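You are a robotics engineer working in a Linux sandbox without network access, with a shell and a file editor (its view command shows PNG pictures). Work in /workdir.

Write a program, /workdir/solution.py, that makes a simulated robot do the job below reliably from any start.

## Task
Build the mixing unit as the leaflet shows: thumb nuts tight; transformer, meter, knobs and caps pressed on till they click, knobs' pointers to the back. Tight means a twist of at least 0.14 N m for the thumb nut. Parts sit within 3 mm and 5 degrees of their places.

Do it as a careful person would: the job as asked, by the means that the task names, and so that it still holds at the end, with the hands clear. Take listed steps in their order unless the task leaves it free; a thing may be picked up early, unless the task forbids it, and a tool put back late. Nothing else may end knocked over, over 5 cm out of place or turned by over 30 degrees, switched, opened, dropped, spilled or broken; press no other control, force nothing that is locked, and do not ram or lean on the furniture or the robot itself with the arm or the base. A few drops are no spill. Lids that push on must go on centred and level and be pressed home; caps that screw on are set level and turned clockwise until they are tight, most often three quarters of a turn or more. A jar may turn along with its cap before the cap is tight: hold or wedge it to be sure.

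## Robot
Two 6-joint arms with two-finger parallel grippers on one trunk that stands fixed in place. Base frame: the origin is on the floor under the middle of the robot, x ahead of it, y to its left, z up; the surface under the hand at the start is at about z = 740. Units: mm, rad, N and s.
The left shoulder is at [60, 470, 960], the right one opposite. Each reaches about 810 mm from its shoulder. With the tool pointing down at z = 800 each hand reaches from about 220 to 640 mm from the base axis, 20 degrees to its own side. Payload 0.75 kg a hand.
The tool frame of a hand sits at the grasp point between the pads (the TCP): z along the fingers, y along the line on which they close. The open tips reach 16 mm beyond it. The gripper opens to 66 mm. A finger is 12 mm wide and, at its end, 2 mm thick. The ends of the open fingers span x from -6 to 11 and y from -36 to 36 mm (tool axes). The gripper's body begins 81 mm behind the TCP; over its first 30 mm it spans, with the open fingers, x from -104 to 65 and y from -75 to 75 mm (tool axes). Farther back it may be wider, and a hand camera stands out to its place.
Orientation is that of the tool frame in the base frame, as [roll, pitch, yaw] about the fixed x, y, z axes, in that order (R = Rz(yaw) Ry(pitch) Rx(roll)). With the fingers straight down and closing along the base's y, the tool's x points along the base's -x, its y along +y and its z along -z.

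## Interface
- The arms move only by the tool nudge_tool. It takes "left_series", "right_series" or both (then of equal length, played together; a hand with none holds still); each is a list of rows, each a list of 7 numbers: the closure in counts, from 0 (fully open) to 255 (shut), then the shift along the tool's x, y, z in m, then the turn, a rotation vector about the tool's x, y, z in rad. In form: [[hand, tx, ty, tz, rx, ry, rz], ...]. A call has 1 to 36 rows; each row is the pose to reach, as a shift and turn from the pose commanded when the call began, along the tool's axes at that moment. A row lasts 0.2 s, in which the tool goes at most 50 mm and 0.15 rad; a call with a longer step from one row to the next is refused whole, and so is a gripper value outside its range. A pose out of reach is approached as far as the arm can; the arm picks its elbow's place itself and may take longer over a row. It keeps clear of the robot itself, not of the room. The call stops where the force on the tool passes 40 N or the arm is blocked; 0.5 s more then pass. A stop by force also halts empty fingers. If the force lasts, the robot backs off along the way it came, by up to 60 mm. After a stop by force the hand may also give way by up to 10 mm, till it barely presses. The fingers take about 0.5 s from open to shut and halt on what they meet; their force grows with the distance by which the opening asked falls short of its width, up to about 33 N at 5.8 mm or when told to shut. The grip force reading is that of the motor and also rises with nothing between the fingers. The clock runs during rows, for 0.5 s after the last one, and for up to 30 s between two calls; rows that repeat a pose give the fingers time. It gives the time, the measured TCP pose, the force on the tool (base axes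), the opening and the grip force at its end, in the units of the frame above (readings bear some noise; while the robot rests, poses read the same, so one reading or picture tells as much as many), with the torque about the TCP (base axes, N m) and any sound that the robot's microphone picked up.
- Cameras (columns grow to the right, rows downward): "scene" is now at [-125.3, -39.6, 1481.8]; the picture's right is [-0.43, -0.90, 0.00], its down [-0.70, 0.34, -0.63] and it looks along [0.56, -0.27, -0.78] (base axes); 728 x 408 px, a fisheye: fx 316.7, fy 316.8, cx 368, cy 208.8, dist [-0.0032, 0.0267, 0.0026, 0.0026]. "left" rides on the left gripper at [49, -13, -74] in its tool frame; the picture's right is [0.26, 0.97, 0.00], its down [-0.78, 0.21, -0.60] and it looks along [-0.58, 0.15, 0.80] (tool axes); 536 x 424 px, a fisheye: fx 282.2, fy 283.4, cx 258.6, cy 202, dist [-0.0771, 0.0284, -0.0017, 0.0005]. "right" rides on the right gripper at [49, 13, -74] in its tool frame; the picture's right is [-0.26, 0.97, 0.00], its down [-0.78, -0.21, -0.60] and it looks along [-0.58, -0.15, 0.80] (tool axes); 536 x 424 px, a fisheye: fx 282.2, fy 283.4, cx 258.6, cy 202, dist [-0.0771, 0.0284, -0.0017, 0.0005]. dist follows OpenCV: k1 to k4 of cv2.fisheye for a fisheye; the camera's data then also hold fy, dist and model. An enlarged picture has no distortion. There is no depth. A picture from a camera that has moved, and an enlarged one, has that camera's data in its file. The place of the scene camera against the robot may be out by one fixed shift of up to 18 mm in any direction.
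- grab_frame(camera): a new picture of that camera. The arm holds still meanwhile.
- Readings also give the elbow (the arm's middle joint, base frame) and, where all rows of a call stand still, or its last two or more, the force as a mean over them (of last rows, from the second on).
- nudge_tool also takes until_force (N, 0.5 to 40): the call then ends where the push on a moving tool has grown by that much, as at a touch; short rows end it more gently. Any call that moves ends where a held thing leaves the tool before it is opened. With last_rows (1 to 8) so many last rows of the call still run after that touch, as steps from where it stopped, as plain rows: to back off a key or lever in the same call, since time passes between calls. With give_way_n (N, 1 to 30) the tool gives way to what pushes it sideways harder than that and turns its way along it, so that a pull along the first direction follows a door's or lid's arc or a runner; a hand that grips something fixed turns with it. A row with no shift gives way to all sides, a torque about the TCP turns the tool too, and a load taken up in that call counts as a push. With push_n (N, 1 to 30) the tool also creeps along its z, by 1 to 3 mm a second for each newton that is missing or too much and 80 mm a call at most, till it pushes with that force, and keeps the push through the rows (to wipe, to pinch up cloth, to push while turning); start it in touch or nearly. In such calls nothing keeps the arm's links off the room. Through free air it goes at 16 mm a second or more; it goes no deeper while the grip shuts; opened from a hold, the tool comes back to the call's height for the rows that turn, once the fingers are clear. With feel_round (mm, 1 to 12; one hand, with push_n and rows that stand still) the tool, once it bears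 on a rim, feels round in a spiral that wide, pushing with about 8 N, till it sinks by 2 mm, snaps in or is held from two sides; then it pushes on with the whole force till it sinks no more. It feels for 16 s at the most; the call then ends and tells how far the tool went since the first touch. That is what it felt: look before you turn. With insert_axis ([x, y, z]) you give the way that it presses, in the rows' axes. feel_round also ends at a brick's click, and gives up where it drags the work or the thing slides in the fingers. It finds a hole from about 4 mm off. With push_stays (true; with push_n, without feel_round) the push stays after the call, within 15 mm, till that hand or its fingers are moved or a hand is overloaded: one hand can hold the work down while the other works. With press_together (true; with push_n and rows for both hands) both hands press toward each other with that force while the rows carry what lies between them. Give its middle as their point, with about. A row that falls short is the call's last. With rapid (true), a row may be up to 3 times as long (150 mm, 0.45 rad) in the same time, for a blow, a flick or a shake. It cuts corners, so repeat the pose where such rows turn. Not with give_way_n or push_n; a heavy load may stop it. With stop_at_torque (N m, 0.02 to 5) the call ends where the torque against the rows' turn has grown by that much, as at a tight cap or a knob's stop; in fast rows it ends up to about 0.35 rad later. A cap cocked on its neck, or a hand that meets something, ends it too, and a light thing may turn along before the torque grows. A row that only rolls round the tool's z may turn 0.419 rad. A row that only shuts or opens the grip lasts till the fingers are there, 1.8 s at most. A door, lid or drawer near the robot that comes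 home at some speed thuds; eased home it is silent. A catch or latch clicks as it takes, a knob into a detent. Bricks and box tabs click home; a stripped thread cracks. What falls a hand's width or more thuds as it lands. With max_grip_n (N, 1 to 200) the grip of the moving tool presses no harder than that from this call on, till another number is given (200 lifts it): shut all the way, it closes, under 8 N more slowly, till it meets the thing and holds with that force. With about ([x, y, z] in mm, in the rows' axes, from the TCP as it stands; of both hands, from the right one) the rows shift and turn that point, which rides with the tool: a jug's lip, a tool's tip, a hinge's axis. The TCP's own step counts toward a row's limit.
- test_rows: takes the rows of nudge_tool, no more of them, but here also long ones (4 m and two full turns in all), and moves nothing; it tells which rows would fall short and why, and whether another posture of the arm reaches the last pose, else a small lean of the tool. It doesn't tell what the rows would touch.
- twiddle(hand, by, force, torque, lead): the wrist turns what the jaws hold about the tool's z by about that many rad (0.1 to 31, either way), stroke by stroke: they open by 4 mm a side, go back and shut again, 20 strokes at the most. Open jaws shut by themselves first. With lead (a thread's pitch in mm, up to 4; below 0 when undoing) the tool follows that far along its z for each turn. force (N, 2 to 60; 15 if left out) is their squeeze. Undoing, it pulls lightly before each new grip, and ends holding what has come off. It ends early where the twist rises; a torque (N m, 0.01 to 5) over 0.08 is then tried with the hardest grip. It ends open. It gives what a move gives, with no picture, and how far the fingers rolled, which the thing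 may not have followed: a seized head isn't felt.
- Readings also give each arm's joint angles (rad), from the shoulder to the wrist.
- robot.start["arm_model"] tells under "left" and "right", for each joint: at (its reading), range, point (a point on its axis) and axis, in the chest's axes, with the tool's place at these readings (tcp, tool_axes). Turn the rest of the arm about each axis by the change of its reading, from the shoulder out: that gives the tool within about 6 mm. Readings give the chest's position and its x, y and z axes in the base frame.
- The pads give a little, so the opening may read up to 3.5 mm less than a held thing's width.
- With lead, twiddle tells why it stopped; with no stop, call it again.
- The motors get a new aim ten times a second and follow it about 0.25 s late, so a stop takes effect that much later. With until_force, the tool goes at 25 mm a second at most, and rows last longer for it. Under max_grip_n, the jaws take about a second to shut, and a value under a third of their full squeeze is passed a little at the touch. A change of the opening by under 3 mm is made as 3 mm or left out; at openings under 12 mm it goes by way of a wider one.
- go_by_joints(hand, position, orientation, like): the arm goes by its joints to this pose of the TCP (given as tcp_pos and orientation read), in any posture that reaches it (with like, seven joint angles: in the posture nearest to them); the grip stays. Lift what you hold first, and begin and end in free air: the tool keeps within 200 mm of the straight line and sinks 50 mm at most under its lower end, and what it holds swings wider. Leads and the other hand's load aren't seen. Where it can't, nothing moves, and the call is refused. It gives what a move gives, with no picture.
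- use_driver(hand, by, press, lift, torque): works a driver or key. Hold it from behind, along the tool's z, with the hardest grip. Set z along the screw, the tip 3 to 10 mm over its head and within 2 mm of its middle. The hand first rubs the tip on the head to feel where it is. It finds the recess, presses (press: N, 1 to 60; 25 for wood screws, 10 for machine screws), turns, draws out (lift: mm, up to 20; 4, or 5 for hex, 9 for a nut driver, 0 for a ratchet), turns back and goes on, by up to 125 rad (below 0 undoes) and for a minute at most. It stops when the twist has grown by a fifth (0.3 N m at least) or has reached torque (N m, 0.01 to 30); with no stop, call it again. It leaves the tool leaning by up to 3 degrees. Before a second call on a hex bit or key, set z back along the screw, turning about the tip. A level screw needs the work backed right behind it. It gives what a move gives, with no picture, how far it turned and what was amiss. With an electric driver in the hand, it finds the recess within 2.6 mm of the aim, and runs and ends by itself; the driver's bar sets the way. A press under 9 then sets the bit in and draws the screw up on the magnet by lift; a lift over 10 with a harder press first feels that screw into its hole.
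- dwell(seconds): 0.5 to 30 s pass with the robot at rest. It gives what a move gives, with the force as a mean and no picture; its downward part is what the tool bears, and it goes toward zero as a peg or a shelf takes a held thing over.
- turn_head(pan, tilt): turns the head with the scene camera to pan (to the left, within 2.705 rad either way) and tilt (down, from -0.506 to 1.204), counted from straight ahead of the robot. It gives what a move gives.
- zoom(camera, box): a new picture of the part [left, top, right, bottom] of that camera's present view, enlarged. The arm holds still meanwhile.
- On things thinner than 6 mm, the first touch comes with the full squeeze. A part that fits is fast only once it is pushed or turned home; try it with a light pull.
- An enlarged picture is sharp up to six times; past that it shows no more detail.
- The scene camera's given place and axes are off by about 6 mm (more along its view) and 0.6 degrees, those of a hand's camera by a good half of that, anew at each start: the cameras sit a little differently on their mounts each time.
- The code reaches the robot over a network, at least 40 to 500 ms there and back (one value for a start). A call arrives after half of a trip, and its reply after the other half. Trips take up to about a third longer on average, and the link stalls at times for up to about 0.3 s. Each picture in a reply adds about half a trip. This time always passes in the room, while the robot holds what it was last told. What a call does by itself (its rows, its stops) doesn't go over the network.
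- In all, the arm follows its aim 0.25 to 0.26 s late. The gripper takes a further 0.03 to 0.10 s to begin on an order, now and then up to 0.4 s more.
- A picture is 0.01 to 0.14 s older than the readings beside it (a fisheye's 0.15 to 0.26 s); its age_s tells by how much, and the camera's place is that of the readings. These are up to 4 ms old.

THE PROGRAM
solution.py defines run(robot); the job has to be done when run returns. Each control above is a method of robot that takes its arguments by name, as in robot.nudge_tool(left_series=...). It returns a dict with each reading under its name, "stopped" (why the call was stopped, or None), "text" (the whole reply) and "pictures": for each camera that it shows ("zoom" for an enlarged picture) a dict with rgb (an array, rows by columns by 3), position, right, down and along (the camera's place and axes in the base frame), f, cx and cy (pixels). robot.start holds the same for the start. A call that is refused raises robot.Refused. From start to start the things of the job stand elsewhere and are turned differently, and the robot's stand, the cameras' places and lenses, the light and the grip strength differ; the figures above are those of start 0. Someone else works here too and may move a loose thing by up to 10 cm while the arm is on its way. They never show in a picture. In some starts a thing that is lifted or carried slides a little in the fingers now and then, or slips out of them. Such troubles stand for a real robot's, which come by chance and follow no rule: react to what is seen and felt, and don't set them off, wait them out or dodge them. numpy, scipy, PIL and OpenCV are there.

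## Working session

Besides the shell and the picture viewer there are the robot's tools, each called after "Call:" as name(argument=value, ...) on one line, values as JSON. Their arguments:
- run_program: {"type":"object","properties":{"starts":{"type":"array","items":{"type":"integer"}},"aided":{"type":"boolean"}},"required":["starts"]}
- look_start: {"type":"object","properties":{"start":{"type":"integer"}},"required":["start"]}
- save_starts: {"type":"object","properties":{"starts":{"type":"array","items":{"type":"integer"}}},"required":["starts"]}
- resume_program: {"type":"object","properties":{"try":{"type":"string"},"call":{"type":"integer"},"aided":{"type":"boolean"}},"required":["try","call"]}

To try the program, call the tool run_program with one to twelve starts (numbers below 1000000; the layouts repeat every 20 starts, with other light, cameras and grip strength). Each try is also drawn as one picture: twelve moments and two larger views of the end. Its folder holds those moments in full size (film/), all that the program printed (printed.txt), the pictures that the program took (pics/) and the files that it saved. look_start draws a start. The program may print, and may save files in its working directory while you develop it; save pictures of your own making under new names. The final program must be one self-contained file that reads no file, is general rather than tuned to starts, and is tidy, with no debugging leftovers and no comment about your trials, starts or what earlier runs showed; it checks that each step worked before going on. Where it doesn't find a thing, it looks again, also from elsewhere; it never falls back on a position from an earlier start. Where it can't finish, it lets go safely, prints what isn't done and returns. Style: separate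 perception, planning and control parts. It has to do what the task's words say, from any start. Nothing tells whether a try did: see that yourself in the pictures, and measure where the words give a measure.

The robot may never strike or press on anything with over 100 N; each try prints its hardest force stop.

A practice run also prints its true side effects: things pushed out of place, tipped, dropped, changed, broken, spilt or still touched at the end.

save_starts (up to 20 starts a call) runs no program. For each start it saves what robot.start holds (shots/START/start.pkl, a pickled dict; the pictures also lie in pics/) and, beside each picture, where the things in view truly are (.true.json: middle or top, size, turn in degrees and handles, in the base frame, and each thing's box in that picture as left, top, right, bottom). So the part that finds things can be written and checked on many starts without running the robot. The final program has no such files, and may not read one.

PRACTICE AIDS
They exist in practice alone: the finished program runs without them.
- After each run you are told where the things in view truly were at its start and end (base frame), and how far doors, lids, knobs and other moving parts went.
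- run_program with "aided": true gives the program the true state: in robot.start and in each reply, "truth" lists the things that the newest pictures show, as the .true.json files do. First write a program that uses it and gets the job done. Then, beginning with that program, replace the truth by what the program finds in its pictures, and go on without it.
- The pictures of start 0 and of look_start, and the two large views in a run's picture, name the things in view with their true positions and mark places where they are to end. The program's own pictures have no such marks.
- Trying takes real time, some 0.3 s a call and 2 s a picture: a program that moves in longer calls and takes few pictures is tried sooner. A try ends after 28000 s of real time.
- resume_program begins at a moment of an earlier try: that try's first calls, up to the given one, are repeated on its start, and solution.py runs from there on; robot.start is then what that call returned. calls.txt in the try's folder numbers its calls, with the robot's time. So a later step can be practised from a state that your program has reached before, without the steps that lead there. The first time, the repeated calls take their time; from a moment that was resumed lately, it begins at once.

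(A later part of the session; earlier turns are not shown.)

```bash
cd /workdir && cat dev/lib.py; cat dev/tail.py; cat src/c_things.py | head -150
```

```text
import pickle,sys,os,time,json
sys.path.insert(0,"/workdir/dev")
import glob
for _f in sorted(glob.glob('/workdir/src/*.py')):
    exec(compile(open(_f).read(),_f,'exec'))
np.set_printoptions(precision=2,suppress=True,linewidth=170)
from mont import mont
def camof(p):
    R=np.c_[p['right'],p['down'],p['along']];u,_,v=np.linalg.svd(R);return pose(u@v,p['position'])
def overlay(p,items,scale=1,box=None):
    im=cv2.resize(np.ascontiguousarray(p.rgb[...,::-1]),None,fx=scale,fy=scale,interpolation=cv2.INTER_CUBIC)
    for k,(shape,T) in enumerate(items):
        o=Outline(shape,T,p,3000)
        for u in (o.pixels+.5)*scale-.5: cv2.circle(im,(int(u[0]*16),int(u[1]*16)),10,[(255,0,255),(0,255,255),(255,255,0)][k%3],-1,cv2.LINE_AA,4)
    return im
def paramfit(build,par,free,obs,iters=6,reach=(6,4,3,3,3,3)):
    """obs: list of [T,[pictures]] ; joint fit of the shape's numbers and the poses"""
    par=dict(par)
    for it in range(iters):
        S=build(par);Ss=[build({**par,k:par[k]+1e-3}) for k in free];n=len(free)
        H=np.eye(n+6*len(obs))*1e-3;b=np.zeros(len(H));sc=[]
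        for i,(T,pics) in enumerate(obs):
            for p in pics:
                o=Outline(S,T,p,3000)
                if not len(o.index): continue
                o.find_edges(reach[it]);e,w=o.misfit(T,max(1.6,reach[it]*.7));eye=apply(inv(T),p.camera[:3,3]);sc.append(w.mean())
                Jp=np.stack([((p.project(apply(T,s.edge_points(eye)[o.index]))-o.pixels)*o.normals).sum(1)*1e3 if len(s.rows)==len(S.rows) else 0*e for s in Ss],1)
                J=np.c_[Jp,o.jacobian(T,T[:3,3])];ix=np.r_[:n,n+6*i:n+6*i+6]
                H[np.ix_(ix,ix)]+=J.T@(J*w[:,None]);b[ix]+=J.T@(w*e)
        H[:n,:n]+=np.eye(n)*.5
        d=np.linalg.solve(H,b)
        for k,v in zip(free,d): par[k]+=v
        for i,ob in enumerate(obs):
            s=d[n+6*i:n+6*i+6];ob[0]=shifted(turned(ob[0],rot(s[3:]),ob[0][:3,3]),s[:3])
    sg=np.sqrt(np.diag(np.linalg.inv(H)))[:n]*.5
    print(' '.join(f'{k}={par[k]:.2f}({s:.2f})' for k,s in zip(free,sg)));print('scores',np.array(sc))
    return par
def unplain(d): return Picture(d,d['camera'])

SC = np.array([1, 1, 1, 1e3, 1e3, 1e3])
def log(*a): print(*a)
def snap(*a): pass
class NoRobot:
    class Refused(Exception): pass
def load(path):
    d={k:v for k,v in globals().items() if isinstance(v,type) or k.isupper()}; d['ROBOT']=NoRobot()
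    class U(pickle.Unpickler):
        def persistent_load(s,k): return d[k]
    return U(open('/workdir/runs/'+path,'rb')).load()[1]
def lean(T): return round(angle_between(T[:3,2],-EZ)/DEG)
def shot(hand, run, n):
    """the wide picture of call n (pics numbering) and the zoom after it, in the frame of the work"""
    from PIL import Image
    out=[]
    for k,name in ((n,hand.name),(n+1,'zoom')):
        f=f'/workdir/runs/{run}/pics/{k:03d}_{name}'
        if not os.path.exists(f+'.json'): continue
        d=json.load(open(f+'.json')); d['rgb']=np.asarray(Image.open(f+'.png').convert('RGB'))
        if not out:
            hand.arm.read=given_pose(d)@inv(hand.camera.given_mount); hand.camera.correction=hand.arm.tool@hand.camera.mount@inv(given_pose(d)); hand.camera.blockers=[(hand_shape(20),hand.arm.tool,1.0)]
        out.append(hand.camera._picture(d))
    return out
class Replay:
    """hands out the pictures of a run in order"""
    Refused=NoRobot.Refused
    def __init__(s,run,first=1):
        from PIL import Image
        s.start=pickle.load(open('/workdir/shots/1/start.pkl','rb')); s.files=[f for f in sorted(glob.glob(f'/workdir/runs/{run}/pics/*.json'),key=lambda f:int(f.split('/')[-1].split('_')[0])) if int(f.split('/')[-1].split('_')[0])>=first and 'true' not in f]
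    def next(s,name):
        from PIL import Image
        f=s.files.pop(0); assert f.endswith(name+'.json'),f
        d=json.load(open(f)); d['rgb']=np.asarray(Image.open(f[:-4]+'png').convert('RGB')); return {'pictures':{name:d}}
    def grab_frame(s,camera): return s.next(camera)
    def zoom(s,camera,box): return s.next('zoom')
_maps={}
def picno(run,call):
    if run not in _maps:
        calls=[int(l.split()[0]) for l in open(f'/workdir/runs/{run}/calls.txt') if l.split()[-1] in ('grab_frame','zoom')]
        pics=sorted({int(f.split('/')[-1].split('_')[0]) for f in glob.glob(f'/workdir/runs/{run}/pics/*.png')}-{0})
        _maps[run]=dict(zip(calls[::-1],pics[::-1]))
    return _maps[run][call]
def close(hand,run,call,opening=45):
    """wide and zoom of the zoom call"""
    out=shot(hand,run,picno(run,call-1))
    for p in out: p.blockers=[(hand_shape(opening),hand.arm.tool,1.0)]
    return out
# ---- dev harness ----
import pickle, time, sys, os, io, traceback
np.set_printoptions(precision=2, suppress=True, linewidth=170)
_out = open('out.txt', 'w')
T0 = time.time()
def log(*a):
    import builtins
    builtins.print(f'[{RB.n if RB else 0} {time.time()-T0:.0f}s]', *a, file=_out, flush=True)
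RB = None
class Rob:
    def __init__(s, r):
        s.r = r; s.start = r.start; s.Refused = r.Refused; s.n = 0; s.truth = {}; s.note(r.start); s.shots = []
    def note(s, reply):
        s.lasttruth = reply.get('truth') or getattr(s, 'lasttruth', [])
    def __getattr__(s, k):
        f = getattr(s.r, k)
        def call(**kw):
            r = f(**kw); s.n += 1; s.note(r)
            ex = [l for l in r['text'].split('\n') if not l.startswith(('left', 'right', 'chest', 'head', 't:', 'stops so', 'every row'))]
            if ex and k not in ('grab_frame', 'zoom'): log('   >>', k, ' | '.join(ex)[:400])
            return r
        return call
def wrapped(robot):
    global RB
    RB = Rob(robot); return RB
def truth(name): return [t for t in RB.lasttruth if t['name'] == name]
def dump(name, obj): pickle.dump(obj, open(name, 'wb'))
def plain(p): return dict(rgb=p.rgb, f=p.f[0], fy=p.f[1], cx=p.centre[0], cy=p.centre[1], dist=p.dist, model='fisheye' if p.dist is not None else None, camera=p.camera.copy())
def overlay(p, items, name):
    im = np.ascontiguousarray(p.rgb[..., ::-1]).copy()
    for k, (shape, T) in enumerate(items):
        for u in Outline(shape, T, p, 3000).pixels: cv2.circle(im, (int(u[0]*16), int(u[1]*16)), 9, [(255,0,255),(0,255,255),(255,255,0)][k%3], -1, cv2.LINE_AA, 4)
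    cv2.imwrite(name, im)
def _known():
    g = globals(); d = {k: v for k, v in g.items() if isinstance(v, type) and v.__module__ == Shape.__module__ or (k.isupper() and type(v).__name__ in ('Shape', 'Kind'))}
    d['ROBOT'] = RB; return d
def checkpoint(name, obj):
    ids = {id(v): k for k, v in _known().items()}
    class P(pickle.Pickler):
        def persistent_id(s, o): return ids.get(id(o))
    with open(name + '.ck', 'wb') as f: P(f).dump((RB.n, obj))
    log('CHECKPOINT', name, 'call', RB.n)
def restore(path):
    d = _known()
    class U(pickle.Unpickler):
        def persistent_load(s, k): return d[k]
    RB.n, obj = U(open(path, 'rb')).load(); return obj
SC = np.array([1, 1, 1, 1e3, 1e3, 1e3])
def snap(p, items, tag):
    os.makedirs('ov', exist_ok=True); overlay(p, items, f'ov/{RB.n:04d}_{tag}.jpg')
def resumed(robot, name):
    import glob
    return restore(sorted(glob.glob(f'/workdir/runs/*_start{os.getcwd().split("start")[-1]}/{name}.ck'))[-1])
# =====================================================================================
# The kit, the hand and the workplace. In a thing's own frame x points to the back,
# y to the left and z up, from the middle of its underside.
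# =====================================================================================

TABLE_TOP = 740.0
MAT_TOP = 748.0
MAT_SIZE = (339.0, 878.5)
TABLE_AREA = ((-215.0, -482.0), (160.0, 512.0))
CHANNELS = {"red": 80.0, "yellow": 44.0, "green": 8.0, "blue": -28.0}
GAIN_X = 22.0
MASTER_AT = (-40.0, -74.0)
METER_AT = (28.0, -74.0)
TRANSFORMER_AT = (58.0, 26.0)
FADER_X = -38.0
TANG_X = dict(zip(CHANNELS, (-46.1, -30.1, -52.1, -36.1)))
STUDS = [(77.0, 117.0), (-77.0, -117.0), (77.0, -117.0), (-77.0, 117.0)]
PEGS = [(66.0, 97.0), (66.0, -97.0), (-66.0, 97.0)]
POTS = [(GAIN_X, y) for y in CHANNELS.values()] + [MASTER_AT]
PANEL_PATCHES = [(*METER_AT, 26.5, 34.5)] + [patch for y in CHANNELS.values() for patch in (
    (-40, y, 51.8, 4.6), (50.4, y - 0.27, 14, 28), (-75.75, y - 0.27, 8.3, 28))]
BOARD_LEVEL, PEG_TOP, PANEL_LEVEL, STUD_TOP = 11.3, 17.0, 43.0, 55.0
CASE_RIM, BOARD_THICKNESS, PANEL_THICKNESS = 42.3, 1.6, 2.5
SHAFT_TOP, TANG_TOP = 46.5, 47.5
NUT_LEAD, NUT_FREE_RUN = 0.8 / (2 * np.pi), 31.0


def mat_shape():
    s = Shape(8.0)
    s.box(0, 0, TABLE_TOP - MAT_TOP, 0, *MAT_SIZE, edges="tb")
    return s


def case_shape(step=2.5):
    s = Shape(step)
    a, b, wall, top, floor = 89.7, 129.6, 2.3, CASE_RIM, 5.6
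    s.box(0, 0, 0, floor, 2 * a, 2 * b, edges="")
    for j in (1, -1):
        s.box(0, j * (b - wall / 2), 0, top, 2 * a, wall, edges="")
        s.box(j * (a - wall / 2), 0, 0, top, wall, 2 * b, edges="")
        for i in (1, -1):
            s.line((i * a, j * b, 3), (i * a, j * b, top))
            s.cylinder(i * 66, j * 97, floor, BOARD_LEVEL, 11.7, edges="tb")
    for x, y in STUDS:
        s.cylinder(x, y, floor, PANEL_LEVEL, 10.3, edges="ts")
        s.cylinder(x, y, PANEL_LEVEL, STUD_TOP - 1, 4.9, edges="ts")
        s.circle(x, y, STUD_TOP, 3.0)
    for x, y in PEGS:
        s.cylinder(x, y, BOARD_LEVEL, PEG_TOP - 1, 5.9, edges="s")
        s.circle(x, y, PEG_TOP, 5.0)
    s.rectangle(0, 0, top, 2 * a, 2 * b)
    s.rectangle(0, 0, top, 2 * (a - wall), 2 * (b - wall))
    s.rectangle(0, 0, floor, 2 * (a - wall), 2 * (b - wall), weight=0.3)
    s.rectangle(0, 0, 3.3, 2 * a, 2 * b, weight=0.3)
    s.loop([(-a - 0.3, y, z) for y, z in ((60, 16.1), (-60, 16.1), (-60, 31), (60, 31))], facing=-EX)
    return s


def board_shape(step=2.5):
    s = Shape(step)
    z = BOARD_THICKNESS
    s.box(0, 0, 0, z, 150, 210, edges="t")
    for x, y in PEGS:
        s.circle(x, y, z, 7.2, facing=EZ)
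    for x, y in POTS:
        s.box(x, y, z, 16.6, 15.7, 15.7)
        s.cylinder(x, y, 16.6, 34.9, 8.1)
        s.cylinder(x, y, 34.9, SHAFT_TOP - 1, 5.7)
        s.circle(x, y, SHAFT_TOP, 3.7)
    for colour, y in CHANNELS.items():
        s.box(FADER_X, y, z, 18.6, 59.7, 11.7)
        s.box(TANG_X[colour], y, 18.6, 38.7, 11.9, 2.1, edges="ts")
        s.box(TANG_X[colour], y, 38.7, TANG_TOP - 1.5, 5.7, 2.1, edges="sb")
        s.rectangle(TANG_X[colour], y, TANG_TOP, 4.0, 2.0)
        s.cylinder(4, y - 12, z, 11, 5.5)
    s.cylinder(*TRANSFORMER_AT, z, 8.4, 28.8, edges="tb")
    s.circle(*TRANSFORMER_AT, 8.4, 22.6)
    x, y = METER_AT
    a, b, wall, slit = 15.3, 19.3, 2.8, 5.1
    for j in (1, -1):
        s.box(x, y + j * (b - wall / 2), z, 9.1, 2 * a, wall, edges="")
        for i in (1, -1):
            s.box(x + i * (a - wall / 2), y + j * (b + slit) / 2, z, 9.1, wall, b - slit, edges="")
        for level in (z, 9.1):
            s.loop([(x + u, y + j * v, level) for u, v in (
                (a, slit), (a, b), (-a, b), (-a, slit), (wall - a, slit), (wall - a, b - wall),
                (a - wall, b - wall), (a - wall, slit))])
    return s


def panel_shape():
    s = Shape(2.5)
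    z = PANEL_THICKNESS
    s.box(0, 0, 0, z, 180, 260, edges="t")
    for x, y in STUDS:
        s.circle(x, y, z, 5.9, facing=EZ)
    for x, y in POTS:
        s.circle(x, y, z, 10.2, facing=EZ)
    for x, y, length, width in PANEL_PATCHES:
        s.rectangle(x, y, z, length, width, facing=EZ)
    for y in (117, -117):
        s.box(0, y, 28.5, 36.5, 72, 8, edges="")
        for x in (32, -32):
            s.cylinder(x, y, z, 28.5, 8, edges="s")
    return s


def room_shape():
    """The table, the door jamb on its left and the leaning leaflet, in the frame of the mat."""
    s = Shape(1.0)
    s.box(0, 0, -500, TABLE_TOP - MAT_TOP, 2000, 2000, edges="")
    s.box(0, 0, -500, 0, *MAT_SIZE, edges="")
    s.box(462, 618, -500, 1500, 1000, 160, edges="")
    for low in range(0, 280, 40):
        s.box(284 + 0.4 * low, 0, low, low + 40, 200, 440, edges="")
    return s


def stand_shape():
    s = Shape(1.0)
    s.box(-200, 0, 0, 835, 790, 1400, edges="")
    return s


MAT, CASE, BOARD, PANEL = mat_shape(), case_shape(), board_shape(), panel_shape()
ROOM, STAND = room_shape(), stand_shape()


class Kind:
    """A kind of small part.

    Its plain body, a box or a cylinder from the height low to the top, is what a search looks for. The whole
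    shape then tells which way round the part is; a turn by period about its axis leaves it as it was.
    """

    def __init__(self, name, size, colours, period, add_details, is_round=True, low=0.0):
        self.name, self.colours, self.period, self.is_round, self.low = name, colours, period, is_round, low
        self.size = np.array(size, float)
        self.height = size[2]
        self.middle = np.array([0, 0, (low + self.height) / 2])
        self.plain, self.shape = Shape(1.5), Shape(0.8)
        if not period:
            add_details(self.plain, size[0], self.height)
        elif is_round:
            self.plain.cylinder(0, 0, 0, self.height, size[0])
        else:
            self.plain.box(0, 0, 0, self.height, *size[:2])
        add_details(self.shape, size[0], self.height)
        spins = np.arange(0, period, 5 * DEG if is_round else np.pi) if period else [0]
        self.turns = np.array([[turned(np.eye(4), rx(flip) @ rz(spin), self.middle) for spin in spins]
```

```bash
cd /workdir && sed -n 824,846p runs/037_start162/out.txt | cut -c1-420; echo; sed -n 730,748p runs/037_start175/out.txt | cut -c1-420; grep -n -E "^(165[3-8]) " runs/037_start162/calls.txt | cut -c1-200; cat runs/037_start162/printed.txt | tail -3
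```

```text
[1651 3258s]     sight case [0.81] 849 [ 0.13  0.09 -0.81  1.63 -8.77 -0.51]
[1652 3260s]    mounted blue fader cap [0.89, 0.9, 0.67] [-0.45  0.42  0.91 -4.46 13.59  2.34] [([406.0, -277.0, 803.0], [796.0, 811.0], -88.0, 0)]
[1652 3260s] CHECKPOINT s18 call 1652
[1652 3260s] STEP 19 the unit's return to its place
[1655 3263s]     sight case [0.76] 904 [-0.52  0.5  -0.52  4.02  1.79 -1.16]
[1657 3267s]    >> nudge_tool stopped in row 6 (right hand): the force on the tool passed its limit at 52 N (the readings are from after the stop); the commanded pose is now the measured one
[1657 3267s]    shove 3 [-75.6   16.87  -1.33  12.48  22.21   3.77] [0.6, 3.3, 3.0]
[1661 3273s]     sight case [0.36, 0.76] 893 [  3.63 -19.41  -0.54   3.06   1.83  -5.45]
[1661 3273s] TROUBLE the unit did not slide back
[1668 3282s]    refound case 0.76 [-1.15 -0.82 -0.03 -0.   -0.04 -0.64]
[1668 3283s] parts [] doubts [[457.0, -170.0, 769.0], [348.0, 119.0, 754.0], [348.0, 169.0, 754.0], [469.0, 201.0, 754.0]]
[1671 3288s]     sight case [0.77] 904 [ 1.09  0.85 -0.48  3.89  2.23  0.47]
[1673 3291s]    >> nudge_tool stopped in row 5 (right hand): the force on the tool passed its limit at 56 N (the readings are from after the stop); the commanded pose is now the measured one
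[1673 3291s]    shove 3 [-73.51   0.53  -1.61  -9.09  23.38   1.04] [-5.2, -1.7, 7.8]
[1677 3297s]     sight case [0.76] 898 [ 2.81 -1.03 -0.3   3.75  1.27 -0.09]
[1677 3297s] TROUBLE the unit did not slide back
[1684 3305s]    refound case 0.75 [-1.21 -0.85 -0.02 -0.   -0.04 -1.39]
[1684 3306s] parts [] doubts [[457.0, -170.0, 769.0], [348.0, 119.0, 754.0], [348.0, 169.0, 754.0], [469.0, 201.0, 754.0]]
[1687 3311s]     sight case [0.75] 904 [ 1.2   0.84 -0.52  3.4   1.79  0.61]
[1689 3314s]    >> nudge_tool stopped in row 6 (right hand): the force on the tool passed its limit at 46 N (the readings are from after the stop); the commanded pose is now the measured one
[1689 3314s]    shove 3 [-72.42   5.96  -1.6   -7.3   21.39   2.27] [-4.2, -1.5, 7.9]
[1693 3320s]     sight case [0.76] 902 [ 3.03 -6.75 -0.44  3.61  3.22 -0.48]
[1693 3320s] TROUBLE the unit did not slide back

[1450 2873s]    shove 18 [ -0.53   5.81   0.89  29.12  17.58 -49.21] [0.6, -14.3, -0.3]
[1454 2877s]     sight case [0.8] 795 [-1.87  2.24 -1.    0.81 -7.35  2.23]
[1457 2883s]     sight case [0.82] 923 [ 0.38 -0.1  -0.94  2.72 -7.02  5.22]
[1459 2887s]    >> nudge_tool stopped in row 7 (right hand): the force on the tool passed its limit at 49 N (the readings are from after the stop); the commanded pose is now the measured one
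[1459 2887s]    shove 3 [-84.98   1.17  -4.9  -29.66  34.08   6.52] [2.3, 2.5, 0.2]
[1463 2892s]     sight case [0.82] 932 [ 3.54  1.91 -0.78  0.5  -9.07 -0.1 ]
[1463 2892s] TROUBLE the unit did not slide back
[1470 2902s]    refound case 0.78 [-1.17 -0.93 -0.02  0.01 -0.05 -1.89]
[1470 2903s] parts [] doubts [[308.0, 278.0, 754.0], [308.0, 224.0, 754.0]]
[1473 2909s]     sight case [0.82] 914 [ 1.27  1.08 -0.85  2.4  -7.53  1.59]
[1475 2918s]    shove 3 [-24.64   8.2   -8.31 -19.52  28.8   34.58] [-16.7, -5.9, 1.0]
[1476 2924s]    shove 6 [-14.16   6.68  -5.37 -18.37   2.49  46.32] [-13.1, -0.6, -2.9]
[1477 2929s]    shove 9 [-10.68   5.71  -4.29 -21.19  -6.64  50.68] [-15.7, -1.6, 0.3]
[1478 2934s]    shove 13 [ -3.61   3.67  -2.64 -22.81 -23.87  57.  ] [-12.7, 1.4, 2.3]
[1479 2939s]    shove 18 [ 12.11  -5.32  -0.82 -33.38 -50.84  75.13] [-8.9, 0.8, -5.4]
[1482 2944s]     sight case [0.8] 927 [-0.32  1.38 -0.8   1.2  -6.88 15.78]
[1482 2944s] CHECKPOINT s19 call 1482
[1483 2947s] END 19
1653:1653 2884.9 s nudge_tool
1654:1654 2886.4 s nudge_tool
1655:1655 2886.7 s grab_frame
1656:1656 2889.3 s nudge_tool
1657:1657 2891.2 s nudge_tool
1658:1658 2892.2 s go_by_joints
Trouble: the unit did not slide back.
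Trouble: the unit did not slide back.
Not done: the unit's return to its place and the 0 steps after it.
```

```bash
cd /workdir && ls runs/037_start162 | head -40; ls runs/037_start162/film | head -20; ls runs | grep -v _start | head
```

```text
calls.txt
film
film.png
out.txt
ov
pics
printed.txt
s0.ck
s1.ck
s10.ck
s11.ck
s12.ck
s13.ck
s14.ck
s15.ck
s16.ck
s17.ck
s18.ck
s2.ck
s3.ck
s4.ck
s5.ck
s6.ck
s7.ck
s8.ck
s9.ck
solution.py
00_0s.png
01_102s.png
02_235s.png
03_372s.png
04_685s.png
05_1046s.png
06_1440s.png
07_1972s.png
08_2603s.png
09_2904s.png
10_3013s.png
11_3125s.png
```

View /workdir/runs/037_start162/film.png

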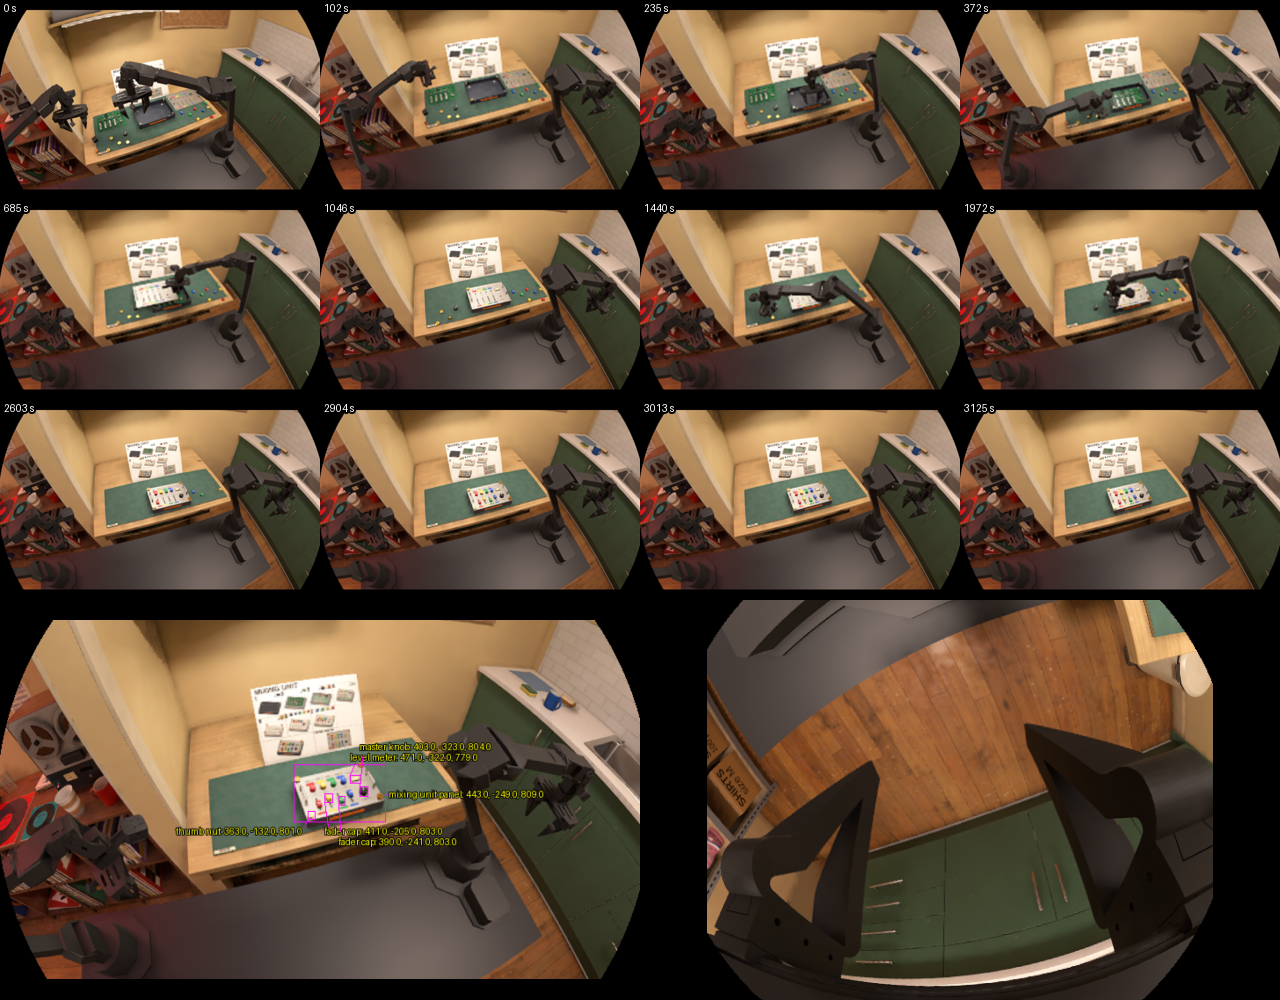

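View /workdir/start0/pics/000_scene.png

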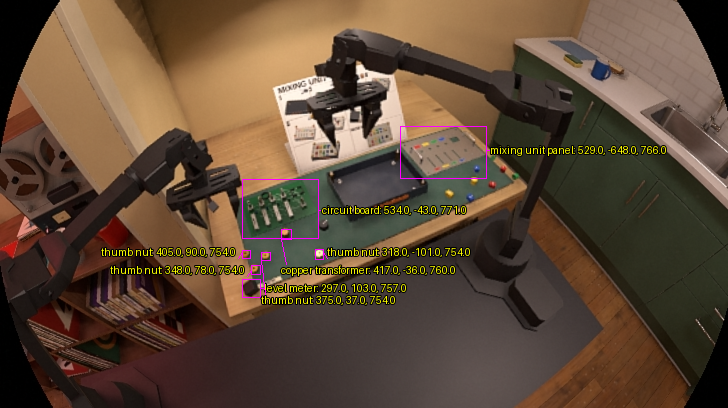

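```bash
cd /workdir && grep -n -E "shove|case needs [1-9]|TROUBLE|STEP|  view |relay" runs/037_start165/out.txt | cut -c1-170 | awk 'NR<=75' | tail -62
```

```text
69:[169 387s]     view left ('meter', 0.93, 111, array([430.4, 222.7, 760.2]), 89, 4, 0)
70:[173 394s]     view left ('meter', 0.93, 94, array([430. , 221.3, 760.2]), 92, 5, 0)
71:[177 400s]     view left ('meter', 0.96, 224, array([429.6, 222.6, 760.5]), 89, 130, 80)
72:[181 405s]     view left ('transformer', 0.82, 74, array([380.1, 199. , 759.8]), 0, 45, 99)
73:[185 408s]     view left ('thumb nut', 0.9, 83, array([386.6, 242.8, 756.5]), 0, 79, 120)
74:[185 409s] relay meter left 3.57 [34, 42] [394.56  -8.84 751.04] 0.9702957262759965
81:[209 433s]     view left ('meter', 0.87, 209, array([396.5,  -7.4, 765.1]), 0, 149, 78)
104:[240 471s] STEP 4 the transformer at [58. 26.]
106:[245 480s]     view left ('thumb nut', 0.92, 86, array([346.4, 238.4, 756.5]), 0, 79, 120)
107:[245 481s] relay transformer left 1.44 [12, 12] [395.62 -12.79 747.99] 1.0
114:[268 503s]     view left ('transformer', 0.81, 75, array([396.4, -11.7, 760. ]), 1, 48, 99)
135:[297 547s] STEP 5 the panel
158:[325 596s] STEP 6 the thumb nut at [ 77. 117.]
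160:[325 596s] case needs 36 [-0. -1. -0.]
162:[332 610s]    shove 3 [ 31.04  29.08 -10.84  30.54 -10.93  17.4 ] [5.0, 7.6, -1.0]
163:[333 618s]    shove 6 [ 17.56  17.05 -11.13  15.88   0.57  10.2 ] [7.5, 3.2, -2.1]
164:[334 622s]    shove 9 [14.99 14.4  -9.09  6.96  2.18  1.99] [3.0, 9.8, -1.9]
165:[335 629s]    shove 13 [  3.24   0.74   2.16 -18.16  21.22  10.05] [-1.0, 15.5, -0.7]
168:[343 638s]     view left ('thumb nut', 0.87, 80, array([374. ,  33.5, 756.6]), 0, 69, 120)
228:[510 1074s] STEP 7 the thumb nut at [ -77. -117.]
231:[515 1080s]     view left ('thumb nut', 0.91, 84, array([344.5,  80.2, 756.5]), 1, 71, 120)
300:[688 1524s] STEP 8 the thumb nut at [  77. -117.]
303:[688 1525s] relay thumb nut left 0.96 [0, 0] [355.85   7.66 747.99] 1.0
310:[712 1554s]     view left ('thumb nut', 0.88, 81, array([355.9,   8.5, 756.4]), 0, 75, 120)
358:[856 1930s] STEP 9 the thumb nut at [-77. 117.]
361:[856 1931s] relay thumb nut left 1.02 [0, 0] [365.85   7.55 747.99] 1.0
367:[879 1955s]     view left ('thumb nut', 0.88, 80, array([366.3,  10.4, 756.5]), 0, 68, 120)
423:[1036 2291s] STEP 10 the master knob at [-40. -74.]
425:[1040 2296s]     view right ('master knob', 0.93, 193, array([477. , -26.5, 756.2]), 0, 116, 66)
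461:[1087 2371s] STEP 11 the red gain knob at [22. 80.]
463:[1091 2376s]     view right ('red gain knob', 0.93, 132, array([ 434.5, -535.8,  755.9]), 1, 98, 36)
485:[1121 2427s] STEP 12 the yellow gain knob at [22. 44.]
487:[1126 2434s]     view right ('yellow gain knob', 0.32, -10, array([ 446.9, -390.3,  758.3]), 88, 21, 0)
489:[1133 2444s]     view right ('green gain knob', 0.33, -5, array([ 448.9, -392.1,  757.8]), 88, 10, 13)
491:[1140 2453s]     view right ('yellow gain knob', 0.38, -8, array([ 447.1, -390.5,  757.4]), 14, 4, 1)
493:[1147 2461s]     view right ('yellow gain knob', 0.31, 3, array([ 448.4, -393. ,  757.9]), 87, 26, 10)
494:[1147 2461s] TROUBLE no yellow gain knob is to be seen
498:[1158 2477s]     view right ('yellow gain knob', 0.37, -1, array([ 432.7, -402.8,  756.9]), 7, 29, 2)
500:[1165 2486s]     view right ('yellow gain knob', 0.29, -8, array([ 434.4, -403.8,  759.3]), 82, 0, 0)
502:[1172 2495s]     view right ('yellow gain knob', 0.32, -1, array([ 448.7, -392.8,  757.6]), 86, 20, 10)
504:[1179 2504s]     view right ('green gain knob', 0.34, 5, array([ 449.1, -392.6,  757.5]), 81, 26, 10)
505:[1179 2504s] TROUBLE no yellow gain knob is to be seen
509:[1190 2519s]     view right ('yellow gain knob', 0.37, -1, array([ 433.8, -403.8,  757.8]), 7, 23, 0)
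511:[1196 2527s]     view right ('yellow gain knob', 0.37, -1, array([ 436.6, -403.9,  757.2]), 8, 20, 0)
513:[1203 2537s]     view right ('yellow gain knob', 0.36, 0, array([ 439.6, -398.5,  758.4]), 89, 7, 7)
515:[1209 2545s]     view right ('green gain knob', 0.33, -5, array([ 449.4, -391.9,  757.7]), 88, 10, 12)
516:[1209 2545s] TROUBLE no yellow gain knob is to be seen
520:[1220 2561s]     view right ('yellow gain knob', 0.33, -10, array([ 430.6, -409.2,  758.4]), 94, 2, 0)
522:[1226 2570s]     view right ('yellow fader cap', 0.32, -7, array([ 433.7, -404.8,  759. ]), 92, 33, 99)
524:[1232 2577s]     view right ('green gain knob', 0.33, -5, array([ 449.1, -391.9,  757.6]), 87, 12, 13)
526:[1239 2585s]     view right ('yellow gain knob', 0.3, -3, array([ 435.2, -403.7,  758.3]), 95, 11, 0)
527:[1239 2585s] TROUBLE no yellow gain knob is to be seen
531:[1250 2599s]     view right ('yellow gain knob', 0.37, 2, array([ 433. , -403.3,  757.2]), 8, 26, 2)
533:[1256 2606s]     view right ('yellow fader cap', 0.45, 4, array([ 438. , -398.8,  759.3]), 94, 36, 99)
535:[1263 2614s]     view right ('yellow fader cap', 0.31, -10, array([ 437. , -399.1,  755.9]), 89, 0, 99)
537:[1269 2621s]     view right ('yellow gain knob', 0.39, -4, array([ 437.1, -401.4,  758.1]), 93, 4, 0)
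538:[1269 2621s] TROUBLE no yellow gain knob is to be seen
542:[1280 2638s]     view right ('yellow gain knob', 0.35, -4, array([ 432.9, -403.5,  757.7]), 9, 23, 0)
544:[1286 2645s]     view right ('yellow gain knob', 0.33, -8, array([ 436. , -403.1,  758.4]), 95, 7, 0)
546:[1292 2653s]     view right ('yellow fader cap', 0.42, 2, array([ 437.6, -399.2,  758.7]), 92, 22, 99)
548:[1298 2661s]     view right ('yellow fader cap', 0.42, 1, array([ 437.7, -399. ,  758.7]), 92, 21, 99)
549:[1298 2661s] TROUBLE no yellow gain knob is to be seen
```

```bash
cd /workdir && cat src/j_parts.py | sed -n 1,200p
```

```text
# =====================================================================================
# Perception: finding the small parts, and telling what they are and how they lie
# =====================================================================================

HUES = {"red": (-70, 11), "orange": (11, 37), "yellow": (37, 80), "green": (80, 180), "blue": (180, 290)}
STEEP = 50 * DEG


class Part:
    """A small part as last seen. Its margins tell how sure it is which end is its top, and where it points."""

    inspected = False

    def __init__(self, kind, colour, T, score=0.0, merit=0.0):
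        self.kind, self.colour, self.T, self.score, self.merit = kind, colour, T, score, merit
        self.shape = kind.shape
        self.end_margin = self.spin_margin = 0.0

    @property
    def centre(self):
        return apply(self.T, self.kind.middle)

    @property
    def tilt(self):
        return angle_between(self.T[:3, 2], EZ)

    @property
    def period(self):
        """The turn about its axis that makes no odds; that is any turn for a round part that lies on its side."""
        return 0 if self.kind.is_round and self.tilt > STEEP else self.kind.period

    @property
    def is_sure(self):
        return self.score > 0.68 and self.merit > 45

    @property
    def top_margin(self):
        """How sure it is which end is its top; the meter has to show its dial for that."""
        return self.spin_margin / 2 if self.kind is METER else self.end_margin

    @property
    def name(self):
        return f"{self.colour} {self.kind.name}" if self.kind in (KNOB, CAP) else self.kind.name


class Ground:
    """Where loose parts may lie: the mat with its pose T, and the table round it. A part's level is sure within give."""

    area, give = TABLE_AREA, 0.7

    def __init__(self, T):
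        self.T = T

    def room(self, points):
        """How far points lie inside the area."""
        local = apply(inv(self.T), points)[..., :2]
        return np.minimum(local - self.area[0], self.area[1] - local).min(-1)

    def beyond_edges(self, points):
        return np.abs(apply(inv(self.T), points)[..., :2]) - np.array(MAT_SIZE) / 2

    def level(self, points):
        return np.where(self.beyond_edges(points).max(-1) < -2, MAT_TOP, TABLE_TOP)

    def tipping_axes(self, point):
        side = np.sign(apply(inv(self.T), point))
        return [np.cross(EZ, side[i] * self.T[:3, i]) for i, beyond in enumerate(self.beyond_edges(point)) if -6 < beyond < 22]

    def spots_in(self, picture, cell=2.0):
        """Places at which something stands out from both the row and the column that it lies in."""
        xs, ys = np.arange(-270, 230, cell), np.arange(-540, 600, cell)
        plan = apply(self.T, grid(xs, ys, [6])).reshape(len(ys), len(xs), 3)
        pixels = picture.project(plan)
        view = picture.sample(pixels, picture.even)
        usual = (np.median([np.roll(view, 5 * k, axis) for k in range(-5, 6)], 0) for axis in (0, 1))
        oddness = np.minimum(*(np.linalg.norm(view - colour, axis=2) for colour in usual))
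        oddness = cv2.GaussianBlur(np.clip(oddness - 12, 0, 50) * picture.inside(pixels), (0, 0), 6 / cell)
        points = peaks_of(oddness, 7, plan)
        return points[(self.room(points) > 0) & picture.sees(points + EZ * 6)]


class Deck(Ground):
    """The board or the panel in the case, with its slots and labels. A part that has fallen on it may lean any way."""

    area, give = ((-92.0, -132.0), (92.0, 132.0)), 4.0

    def __init__(self, T, size, patches):
        super().__init__(T)
        self.size, self.patches = size, patches

    def level(self, points):
        return self.T[2, 3]

    def tipping_axes(self, point):
        return [rz(towards) @ EX for towards in np.arange(6) * np.pi / 3]

    def spots_in(self, picture, cell=1.5):
        """Places that are much darker than the deck or of another tint, though nothing is known to be there."""
        xs, ys = (np.arange(3 - side / 2, side / 2 - 3, cell) for side in self.size)
        local, eye = grid(xs, ys, [0]), picture.camera[:3, 3]
        plan = apply(self.T, local)
        to_eye = (eye - plan) / (eye - plan)[:, 2:]
        bare = picture.sees(plan + 1.5 * to_eye)
        for x, y, length, width in self.patches:
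            bare &= (np.abs(local[:, :2] - (x, y)) > (length / 2 + 1.5, width / 2 + 1.5)).any(1)
        if bare.sum() < 300:
            return []
        view = picture.sample(picture.project(plan))
        light = view.sum(1)
        tints = view / (light[:, None] + 30)
        odd = (np.linalg.norm(tints - np.median(tints[bare], 0), axis=1) > 0.12) | (light < 0.35 * np.median(light[bare]))
        odd, bare = (cv2.GaussianBlur(np.float32(cells).reshape(len(ys), -1), (0, 0), 5 / cell) for cells in (odd & bare, bare))
        return peaks_of(odd / (bare + 0.2), 0.42, (plan + 8 * to_eye).reshape(len(ys), -1, 3))


def peaks_of(values, least, points):
    """The points of a plan at which its values peak, the highest first."""
    peaks = (values == cv2.dilate(values, np.ones((9, 9)))) & (values > least)
    return points[peaks][np.argsort(-values[peaks])]


def settled(kind, T, eye, ground):
    """The pose, slid along the line of sight, at which a part rests on the ground."""
    ray = unit(eye - apply(T, kind.middle))
    for _ in range(2):
        skin = apply(T, kind.skin)
        T = shifted(T, ray * (ground.level(skin) - skin[:, 2]).max() / ray[2])
    return T


def resting_turns(kind, ground, point):
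    """The turns in which a part may rest at a point: level, or slanting from what it leans on."""
    level = [rz(yaw) @ R for R in kind.resting_turns()
             for yaw in np.arange(0, np.pi, 12 * DEG)[:1 if kind.is_round and abs(R[2, 2]) > 0.5 else None]]
    return level + [rot(axis * slant * DEG) @ R for axis in ground.tipping_axes(point) for slant in (18, 38) for R in level]


def colour_at(picture, kind, T):
    """The name of the colour that a part shows on its upper side."""
    top = np.r_[apply(T, kind.middle)[:2], apply(T, kind.skin)[:, 2].max() - 1]
    spots = top + grid(*[np.linspace(-5, 5, 7)] * 2, [0])
    rgb = np.median(picture.sample(picture.project(spots)), 0)
    hue = cv2.cvtColor(rgb[None, None], cv2.COLOR_RGB2HSV)[0, 0, 0]
    name = next(name for name, (low, high) in HUES.items() if (hue - low) % 360 < high - low)
    richness = np.ptp(rgb) / (rgb.max() + 1)
    if richness < 0.28:
        return "black" if rgb.max() < 190 else "yellow"
    return "black" if richness < 0.52 and rgb.max() < 150 and name in ("red", "orange") else name


def mark_evidence(shape, poses, picture):
    """For each pose, how many of the shape's marks show, less those that should show and do not."""
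    light, dark, facing = (np.array([shape.marks[:, i] @ T[:3, :3].T + T[:3, 3] * (i < 2) for T in poses])
                           for i in range(3))
    squareness = np.clip(5 * (unit(picture.camera[:3, 3] - light) * facing).sum(2) - 0.7, 0, 1)
    squareness *= picture.sees(light.reshape(-1, 3)).reshape(squareness.shape)
    light, dark = (picture.sample(picture.project(spots)).min(2) for spots in (light, dark))
    contrast = (light - dark) / (light + dark + 20)
    return 3 * (squareness * (np.clip(contrast / 0.1 - 1, -1, 1) + 0.2 * contrast)).sum(1)


def evidence(shape, T, picture):
    """The length in mm of the shape's edges that a picture shows, less a share of those that it lacks."""
    outline = Outline(shape, T, picture)
    if not len(outline.index):
        return 0.0
    outline.find_edges(3)
    found = outline.misfit(T, 3.0)[1]
    worth = (1 - CHANCE) * found * np.maximum(outline.weights, 1) - CHANCE * (1 - found) * outline.weights
    return worth @ outline.lengths + mark_evidence(shape, [T], picture)[0]


def both_ends(kind, T, picture):
    """For either end as the top: the spin that suits the marks best, and by what margin."""
    ends = []
    for turns in kind.turns:
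        merits = mark_evidence(kind.shape, T @ turns, picture)
        best = turns[merits.argmax()]
        others = turns[:, :3, 0] @ best[:3, 0] < 0.85
        ends.append((T @ best, merits.max() - merits[others].max(initial=-99)))
    return ends


def rough_poses(kind, view, point, ground, reach):
    """The poses near a point at which the plain body of a part lies best on edges."""
    steps = np.linspace(-reach, reach, 23) * view.scale
    shifts = grid(steps, steps)
    found = []
    for R in resting_turns(kind, ground, point):
        T = settled(kind, pose(R, point - R @ kind.middle), view.camera[:3, 3], ground)
        outline = Outline(kind.plain, T, view)
        if len(outline.index) > 10:
            scores = outline.shift_scores(shifts)
            aside = turn_onto(view.rays(view.centre), view.rays(view.centre + shifts[scores.argmax()]))
            found.append((scores.max(), turned(T, aside, view.camera[:3, 3])))
    return [T for _, T in sorted(found, key=lambda item: -item[0])[:12] if colour_at(view, kind, T) in kind.colours]


def refined(kind, T, view, ground, shape):
    T = settled(kind, T, view.camera[:3, 3], ground)
```

```bash
cd /workdir && grep -n -E "TROUBLE|STEP|  view |relay|parts" runs/037_start166/out.txt | cut -c1-330 | head -24; cat dev/r10.py; sed -n 200,261p src/j_parts.py
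```

```text
7:[17 129s] parts [('red fader cap', [381.0, -657.0, 756.0], 0), ('blue fader cap', [295.0, -543.0, 756.0], 0), ('blue gain knob', [342.0, -603.0, 756.0], 0), ('green gain knob', [305.0, -676.0, 757.0], 0), ('yellow gain knob', [390.0, -532.0, 757.0], 0), ('master knob', [386.0, -177.0, 757.0], 1), ('thumb nut', [380.0, 51.0, 75
8:[17 129s] STEP 0 the left hand's calibration
13:[64 192s] parts [('red fader cap', [381.0, -657.0, 756.0], 0), ('blue fader cap', [295.0, -543.0, 756.0], 0), ('blue gain knob', [342.0, -603.0, 756.0], 0), ('green gain knob', [305.0, -676.0, 757.0], 0), ('yellow gain knob', [390.0, -532.0, 757.0], 0), ('master knob', [386.0, -177.0, 757.0], 1), ('thumb nut', [380.0, 51.0, 7
18:[64 199s] STEP 1 the right hand's calibration
23:[108 281s] parts [('red fader cap', [381.0, -657.0, 756.0], 0), ('blue fader cap', [295.0, -543.0, 756.0], 0), ('blue gain knob', [342.0, -603.0, 756.0], 0), ('green gain knob', [305.0, -676.0, 757.0], 0), ('yellow gain knob', [390.0, -532.0, 757.0], 0), ('master knob', [386.0, -177.0, 757.0], 1), ('thumb nut', [380.0, 51.0, 
28:[108 298s] STEP 2 the board
50:[133 343s] STEP 3 the meter at [ 28. -74.]
52:[139 353s]     view left ('meter', 0.94, 96, array([445.1,  98.9, 757.1]), 107, 1, 0)
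53:[143 358s]     view left ('meter', 0.9, 215, array([445.2,  98.4, 757.7]), 106, 112, 80)
54:[143 359s] TROUBLE the meter is out of reach
57:[150 376s] parts [('red fader cap', [381.0, -657.0, 756.0], 0), ('blue fader cap', [295.0, -543.0, 756.0], 0), ('blue gain knob', [342.0, -603.0, 756.0], 0), ('green gain knob', [305.0, -676.0, 757.0], 0), ('yellow gain knob', [390.0, -532.0, 757.0], 0), ('master knob', [386.0, -177.0, 757.0], 1), ('thumb nut', [380.0, 51.0, 
59:[150 376s] TROUBLE the meter is out of reach
62:[155 389s] parts [('red fader cap', [381.0, -657.0, 756.0], 0), ('blue fader cap', [295.0, -543.0, 756.0], 0), ('blue gain knob', [342.0, -603.0, 756.0], 0), ('green gain knob', [305.0, -676.0, 757.0], 0), ('yellow gain knob', [390.0, -532.0, 757.0], 0), ('master knob', [386.0, -177.0, 757.0], 1), ('thumb nut', [380.0, 51.0, 
64:[155 389s] TROUBLE the meter is out of reach
67:[160 401s] parts [('red fader cap', [381.0, -657.0, 756.0], 0), ('blue fader cap', [295.0, -543.0, 756.0], 0), ('blue gain knob', [342.0, -603.0, 756.0], 0), ('green gain knob', [305.0, -676.0, 757.0], 0), ('yellow gain knob', [390.0, -532.0, 757.0], 0), ('master knob', [386.0, -177.0, 757.0], 1), ('thumb nut', [380.0, 51.0, 
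69:[160 401s] TROUBLE the meter is out of reach
72:[165 418s] parts [('red fader cap', [381.0, -657.0, 756.0], 0), ('blue fader cap', [295.0, -543.0, 756.0], 0), ('blue gain knob', [342.0, -603.0, 756.0], 0), ('green gain knob', [305.0, -676.0, 757.0], 0), ('yellow gain knob', [390.0, -532.0, 757.0], 0), ('master knob', [386.0, -177.0, 757.0], 1), ('thumb nut', [380.0, 51.0, 
74:[165 418s] TROUBLE the meter is out of reach
77:[170 440s] parts [('red fader cap', [381.0, -657.0, 756.0], 0), ('blue fader cap', [295.0, -543.0, 756.0], 0), ('blue gain knob', [342.0, -603.0, 756.0], 0), ('green gain knob', [305.0, -676.0, 757.0], 0), ('yellow gain knob', [390.0, -532.0, 757.0], 0), ('master knob', [386.0, -177.0, 757.0], 1), ('thumb nut', [380.0, 51.0, 
79:[170 441s] TROUBLE the meter is out of reach
82:[175 462s] parts [('red fader cap', [381.0, -657.0, 756.0], 0), ('blue fader cap', [295.0, -543.0, 756.0], 0), ('blue gain knob', [342.0, -603.0, 756.0], 0), ('green gain knob', [305.0, -676.0, 757.0], 0), ('yellow gain knob', [390.0, -532.0, 757.0], 0), ('master knob', [386.0, -177.0, 757.0], 1), ('thumb nut', [380.0, 51.0, 
exec(open('/workdir/dev/lib.py').read())
j=load('036_start166/s8.ck'); b=j.bench
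p=[p for p in b.parts if p.kind is NUT][0]
for k in range(3):
    t=time.time(); plan=j.plan_relay(p); print(plan.hand,round(plan.cost,2),lean(p.T@plan.grip.G),lean(plan.goal@plan.grip.G),plan.grip.width,plan.grip.opening,plan.goal[:3,3],plan.goal[:3,2],round(time.time()-t,1))
    p.T=plan.goal
    if stands(p.T): break
    T = settled(kind, T, view.camera[:3, 3], ground)
    lean = 0.004 if abs(T[2, 2]) > 0.9995 else 0.1
    return fit_edges(shape, T, [view], [3, 3, ground.give, lean, lean, 0.2], (6, 4, 3), apply(T, kind.middle))


def as_part(kind, T, view, ground):
    """The part whose plain body lies at T, the right way round."""
    parts = []
    for start, spin_margin in both_ends(kind, T, view):
        fit = refined(kind, start, view, ground, kind.shape)
        parts.append(Part(kind, colour_at(view, kind, fit.T), fit.T, fit.score, evidence(kind.shape, fit.T, view)))
        parts[-1].spin_margin = spin_margin
        parts[-1].merit -= 12 * (fit.T[2, 2] < -0.6)
    other, part = sorted(parts, key=lambda part: part.merit)
    part.end_margin = part.merit - other.merit
    return part


def recognise(picture, point, ground, kinds, expected=None):
    """The part of one of these kinds that lies near a point, or None. In doubt it is of the expected kind."""
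    view = Cutout(picture, point, 92, 3.0)
    bodies = []
    for kind in kinds:
        for T in distinct(rough_poses(kind, view, point, ground, 0.5 * kind.size.max() - 1), 4, 4, 0.45):
            T = refined(kind, T, view, ground, kind.plain).T
            bodies.append((evidence(kind.plain, T, view) + 12 * (kind is expected), kind, T))
    bodies.sort(key=lambda body: -body[0])
    parts = []
    for kind in kinds:
        keep, spare = (4, 55) if kind is METER else (2, 25)
        poses = [T for merit, other, T in bodies if other is kind and merit > bodies[0][0] - spare]
        parts += [as_part(kind, T, view, ground) for T in distinct(poses, keep, 2, 0.2)]
    return max((part for part in parts if part.colour in part.kind.colours and ground.room(part.centre) > 5),
               key=lambda part: part.merit + 12 * (part.kind is expected), default=None)


def nearest_turn(period, T, like):
    """Of the poses in which a part looks as it does at T, the one that is turned most like another."""
    if not period:
        return pose(turn_onto(like[:3, 2], T[:3, 2]) @ like[:3, :3], T[:3, 3])
    return min((T @ pose(rz(spin)) for spin in np.arange(0, 6.28, period)), key=lambda P: gap(P, like)[1])


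def track(kind, T, picture, sigma, reach):
    """The fit of a part that is within reach mm of a pose, with the same end up."""
    middle = apply(T, kind.middle)
    view = Cutout(picture, middle, 2 * reach + 1.6 * kind.size.max(), 4.5)
    rolls = (0.0,) if kind.is_round else (0.0, 0.2, -0.2)
    found = locate(kind.plain, T, [view], sigma, reach * view.scale, rolls, middle).T
    if kind.period == 2 * np.pi:
        turns = found @ kind.turns[0]
        merits = mark_evidence(kind.shape, turns, view)
        found = turns[merits.argmax()] if merits.max() > max(merits[0] + 3, 8) else found
    prior = pose(found[:3, :3], middle - found[:3, :3] @ kind.middle)
    return fit_edges(kind.shape, found, [view], sigma, (6, 4, 3), middle, prior)


def fit_seat(shape, T, picture, point):
    """The fit of the edges round a seat, which has a little play in the unit at T."""
    fits = [fit_edges(shape, shifted(T, start), [picture], [0.7, 0.7, 0.15, 1e-4, 1e-4, 1e-4], (5, 4, 3), point, T)
            for start in grid([-0.9, 0, 0.9], [-0.9, 0, 0.9], [0])]
    return max(fits, key=lambda fit: fit.score - 0.03 * gap(fit.T, T)[0] ** 2)
```

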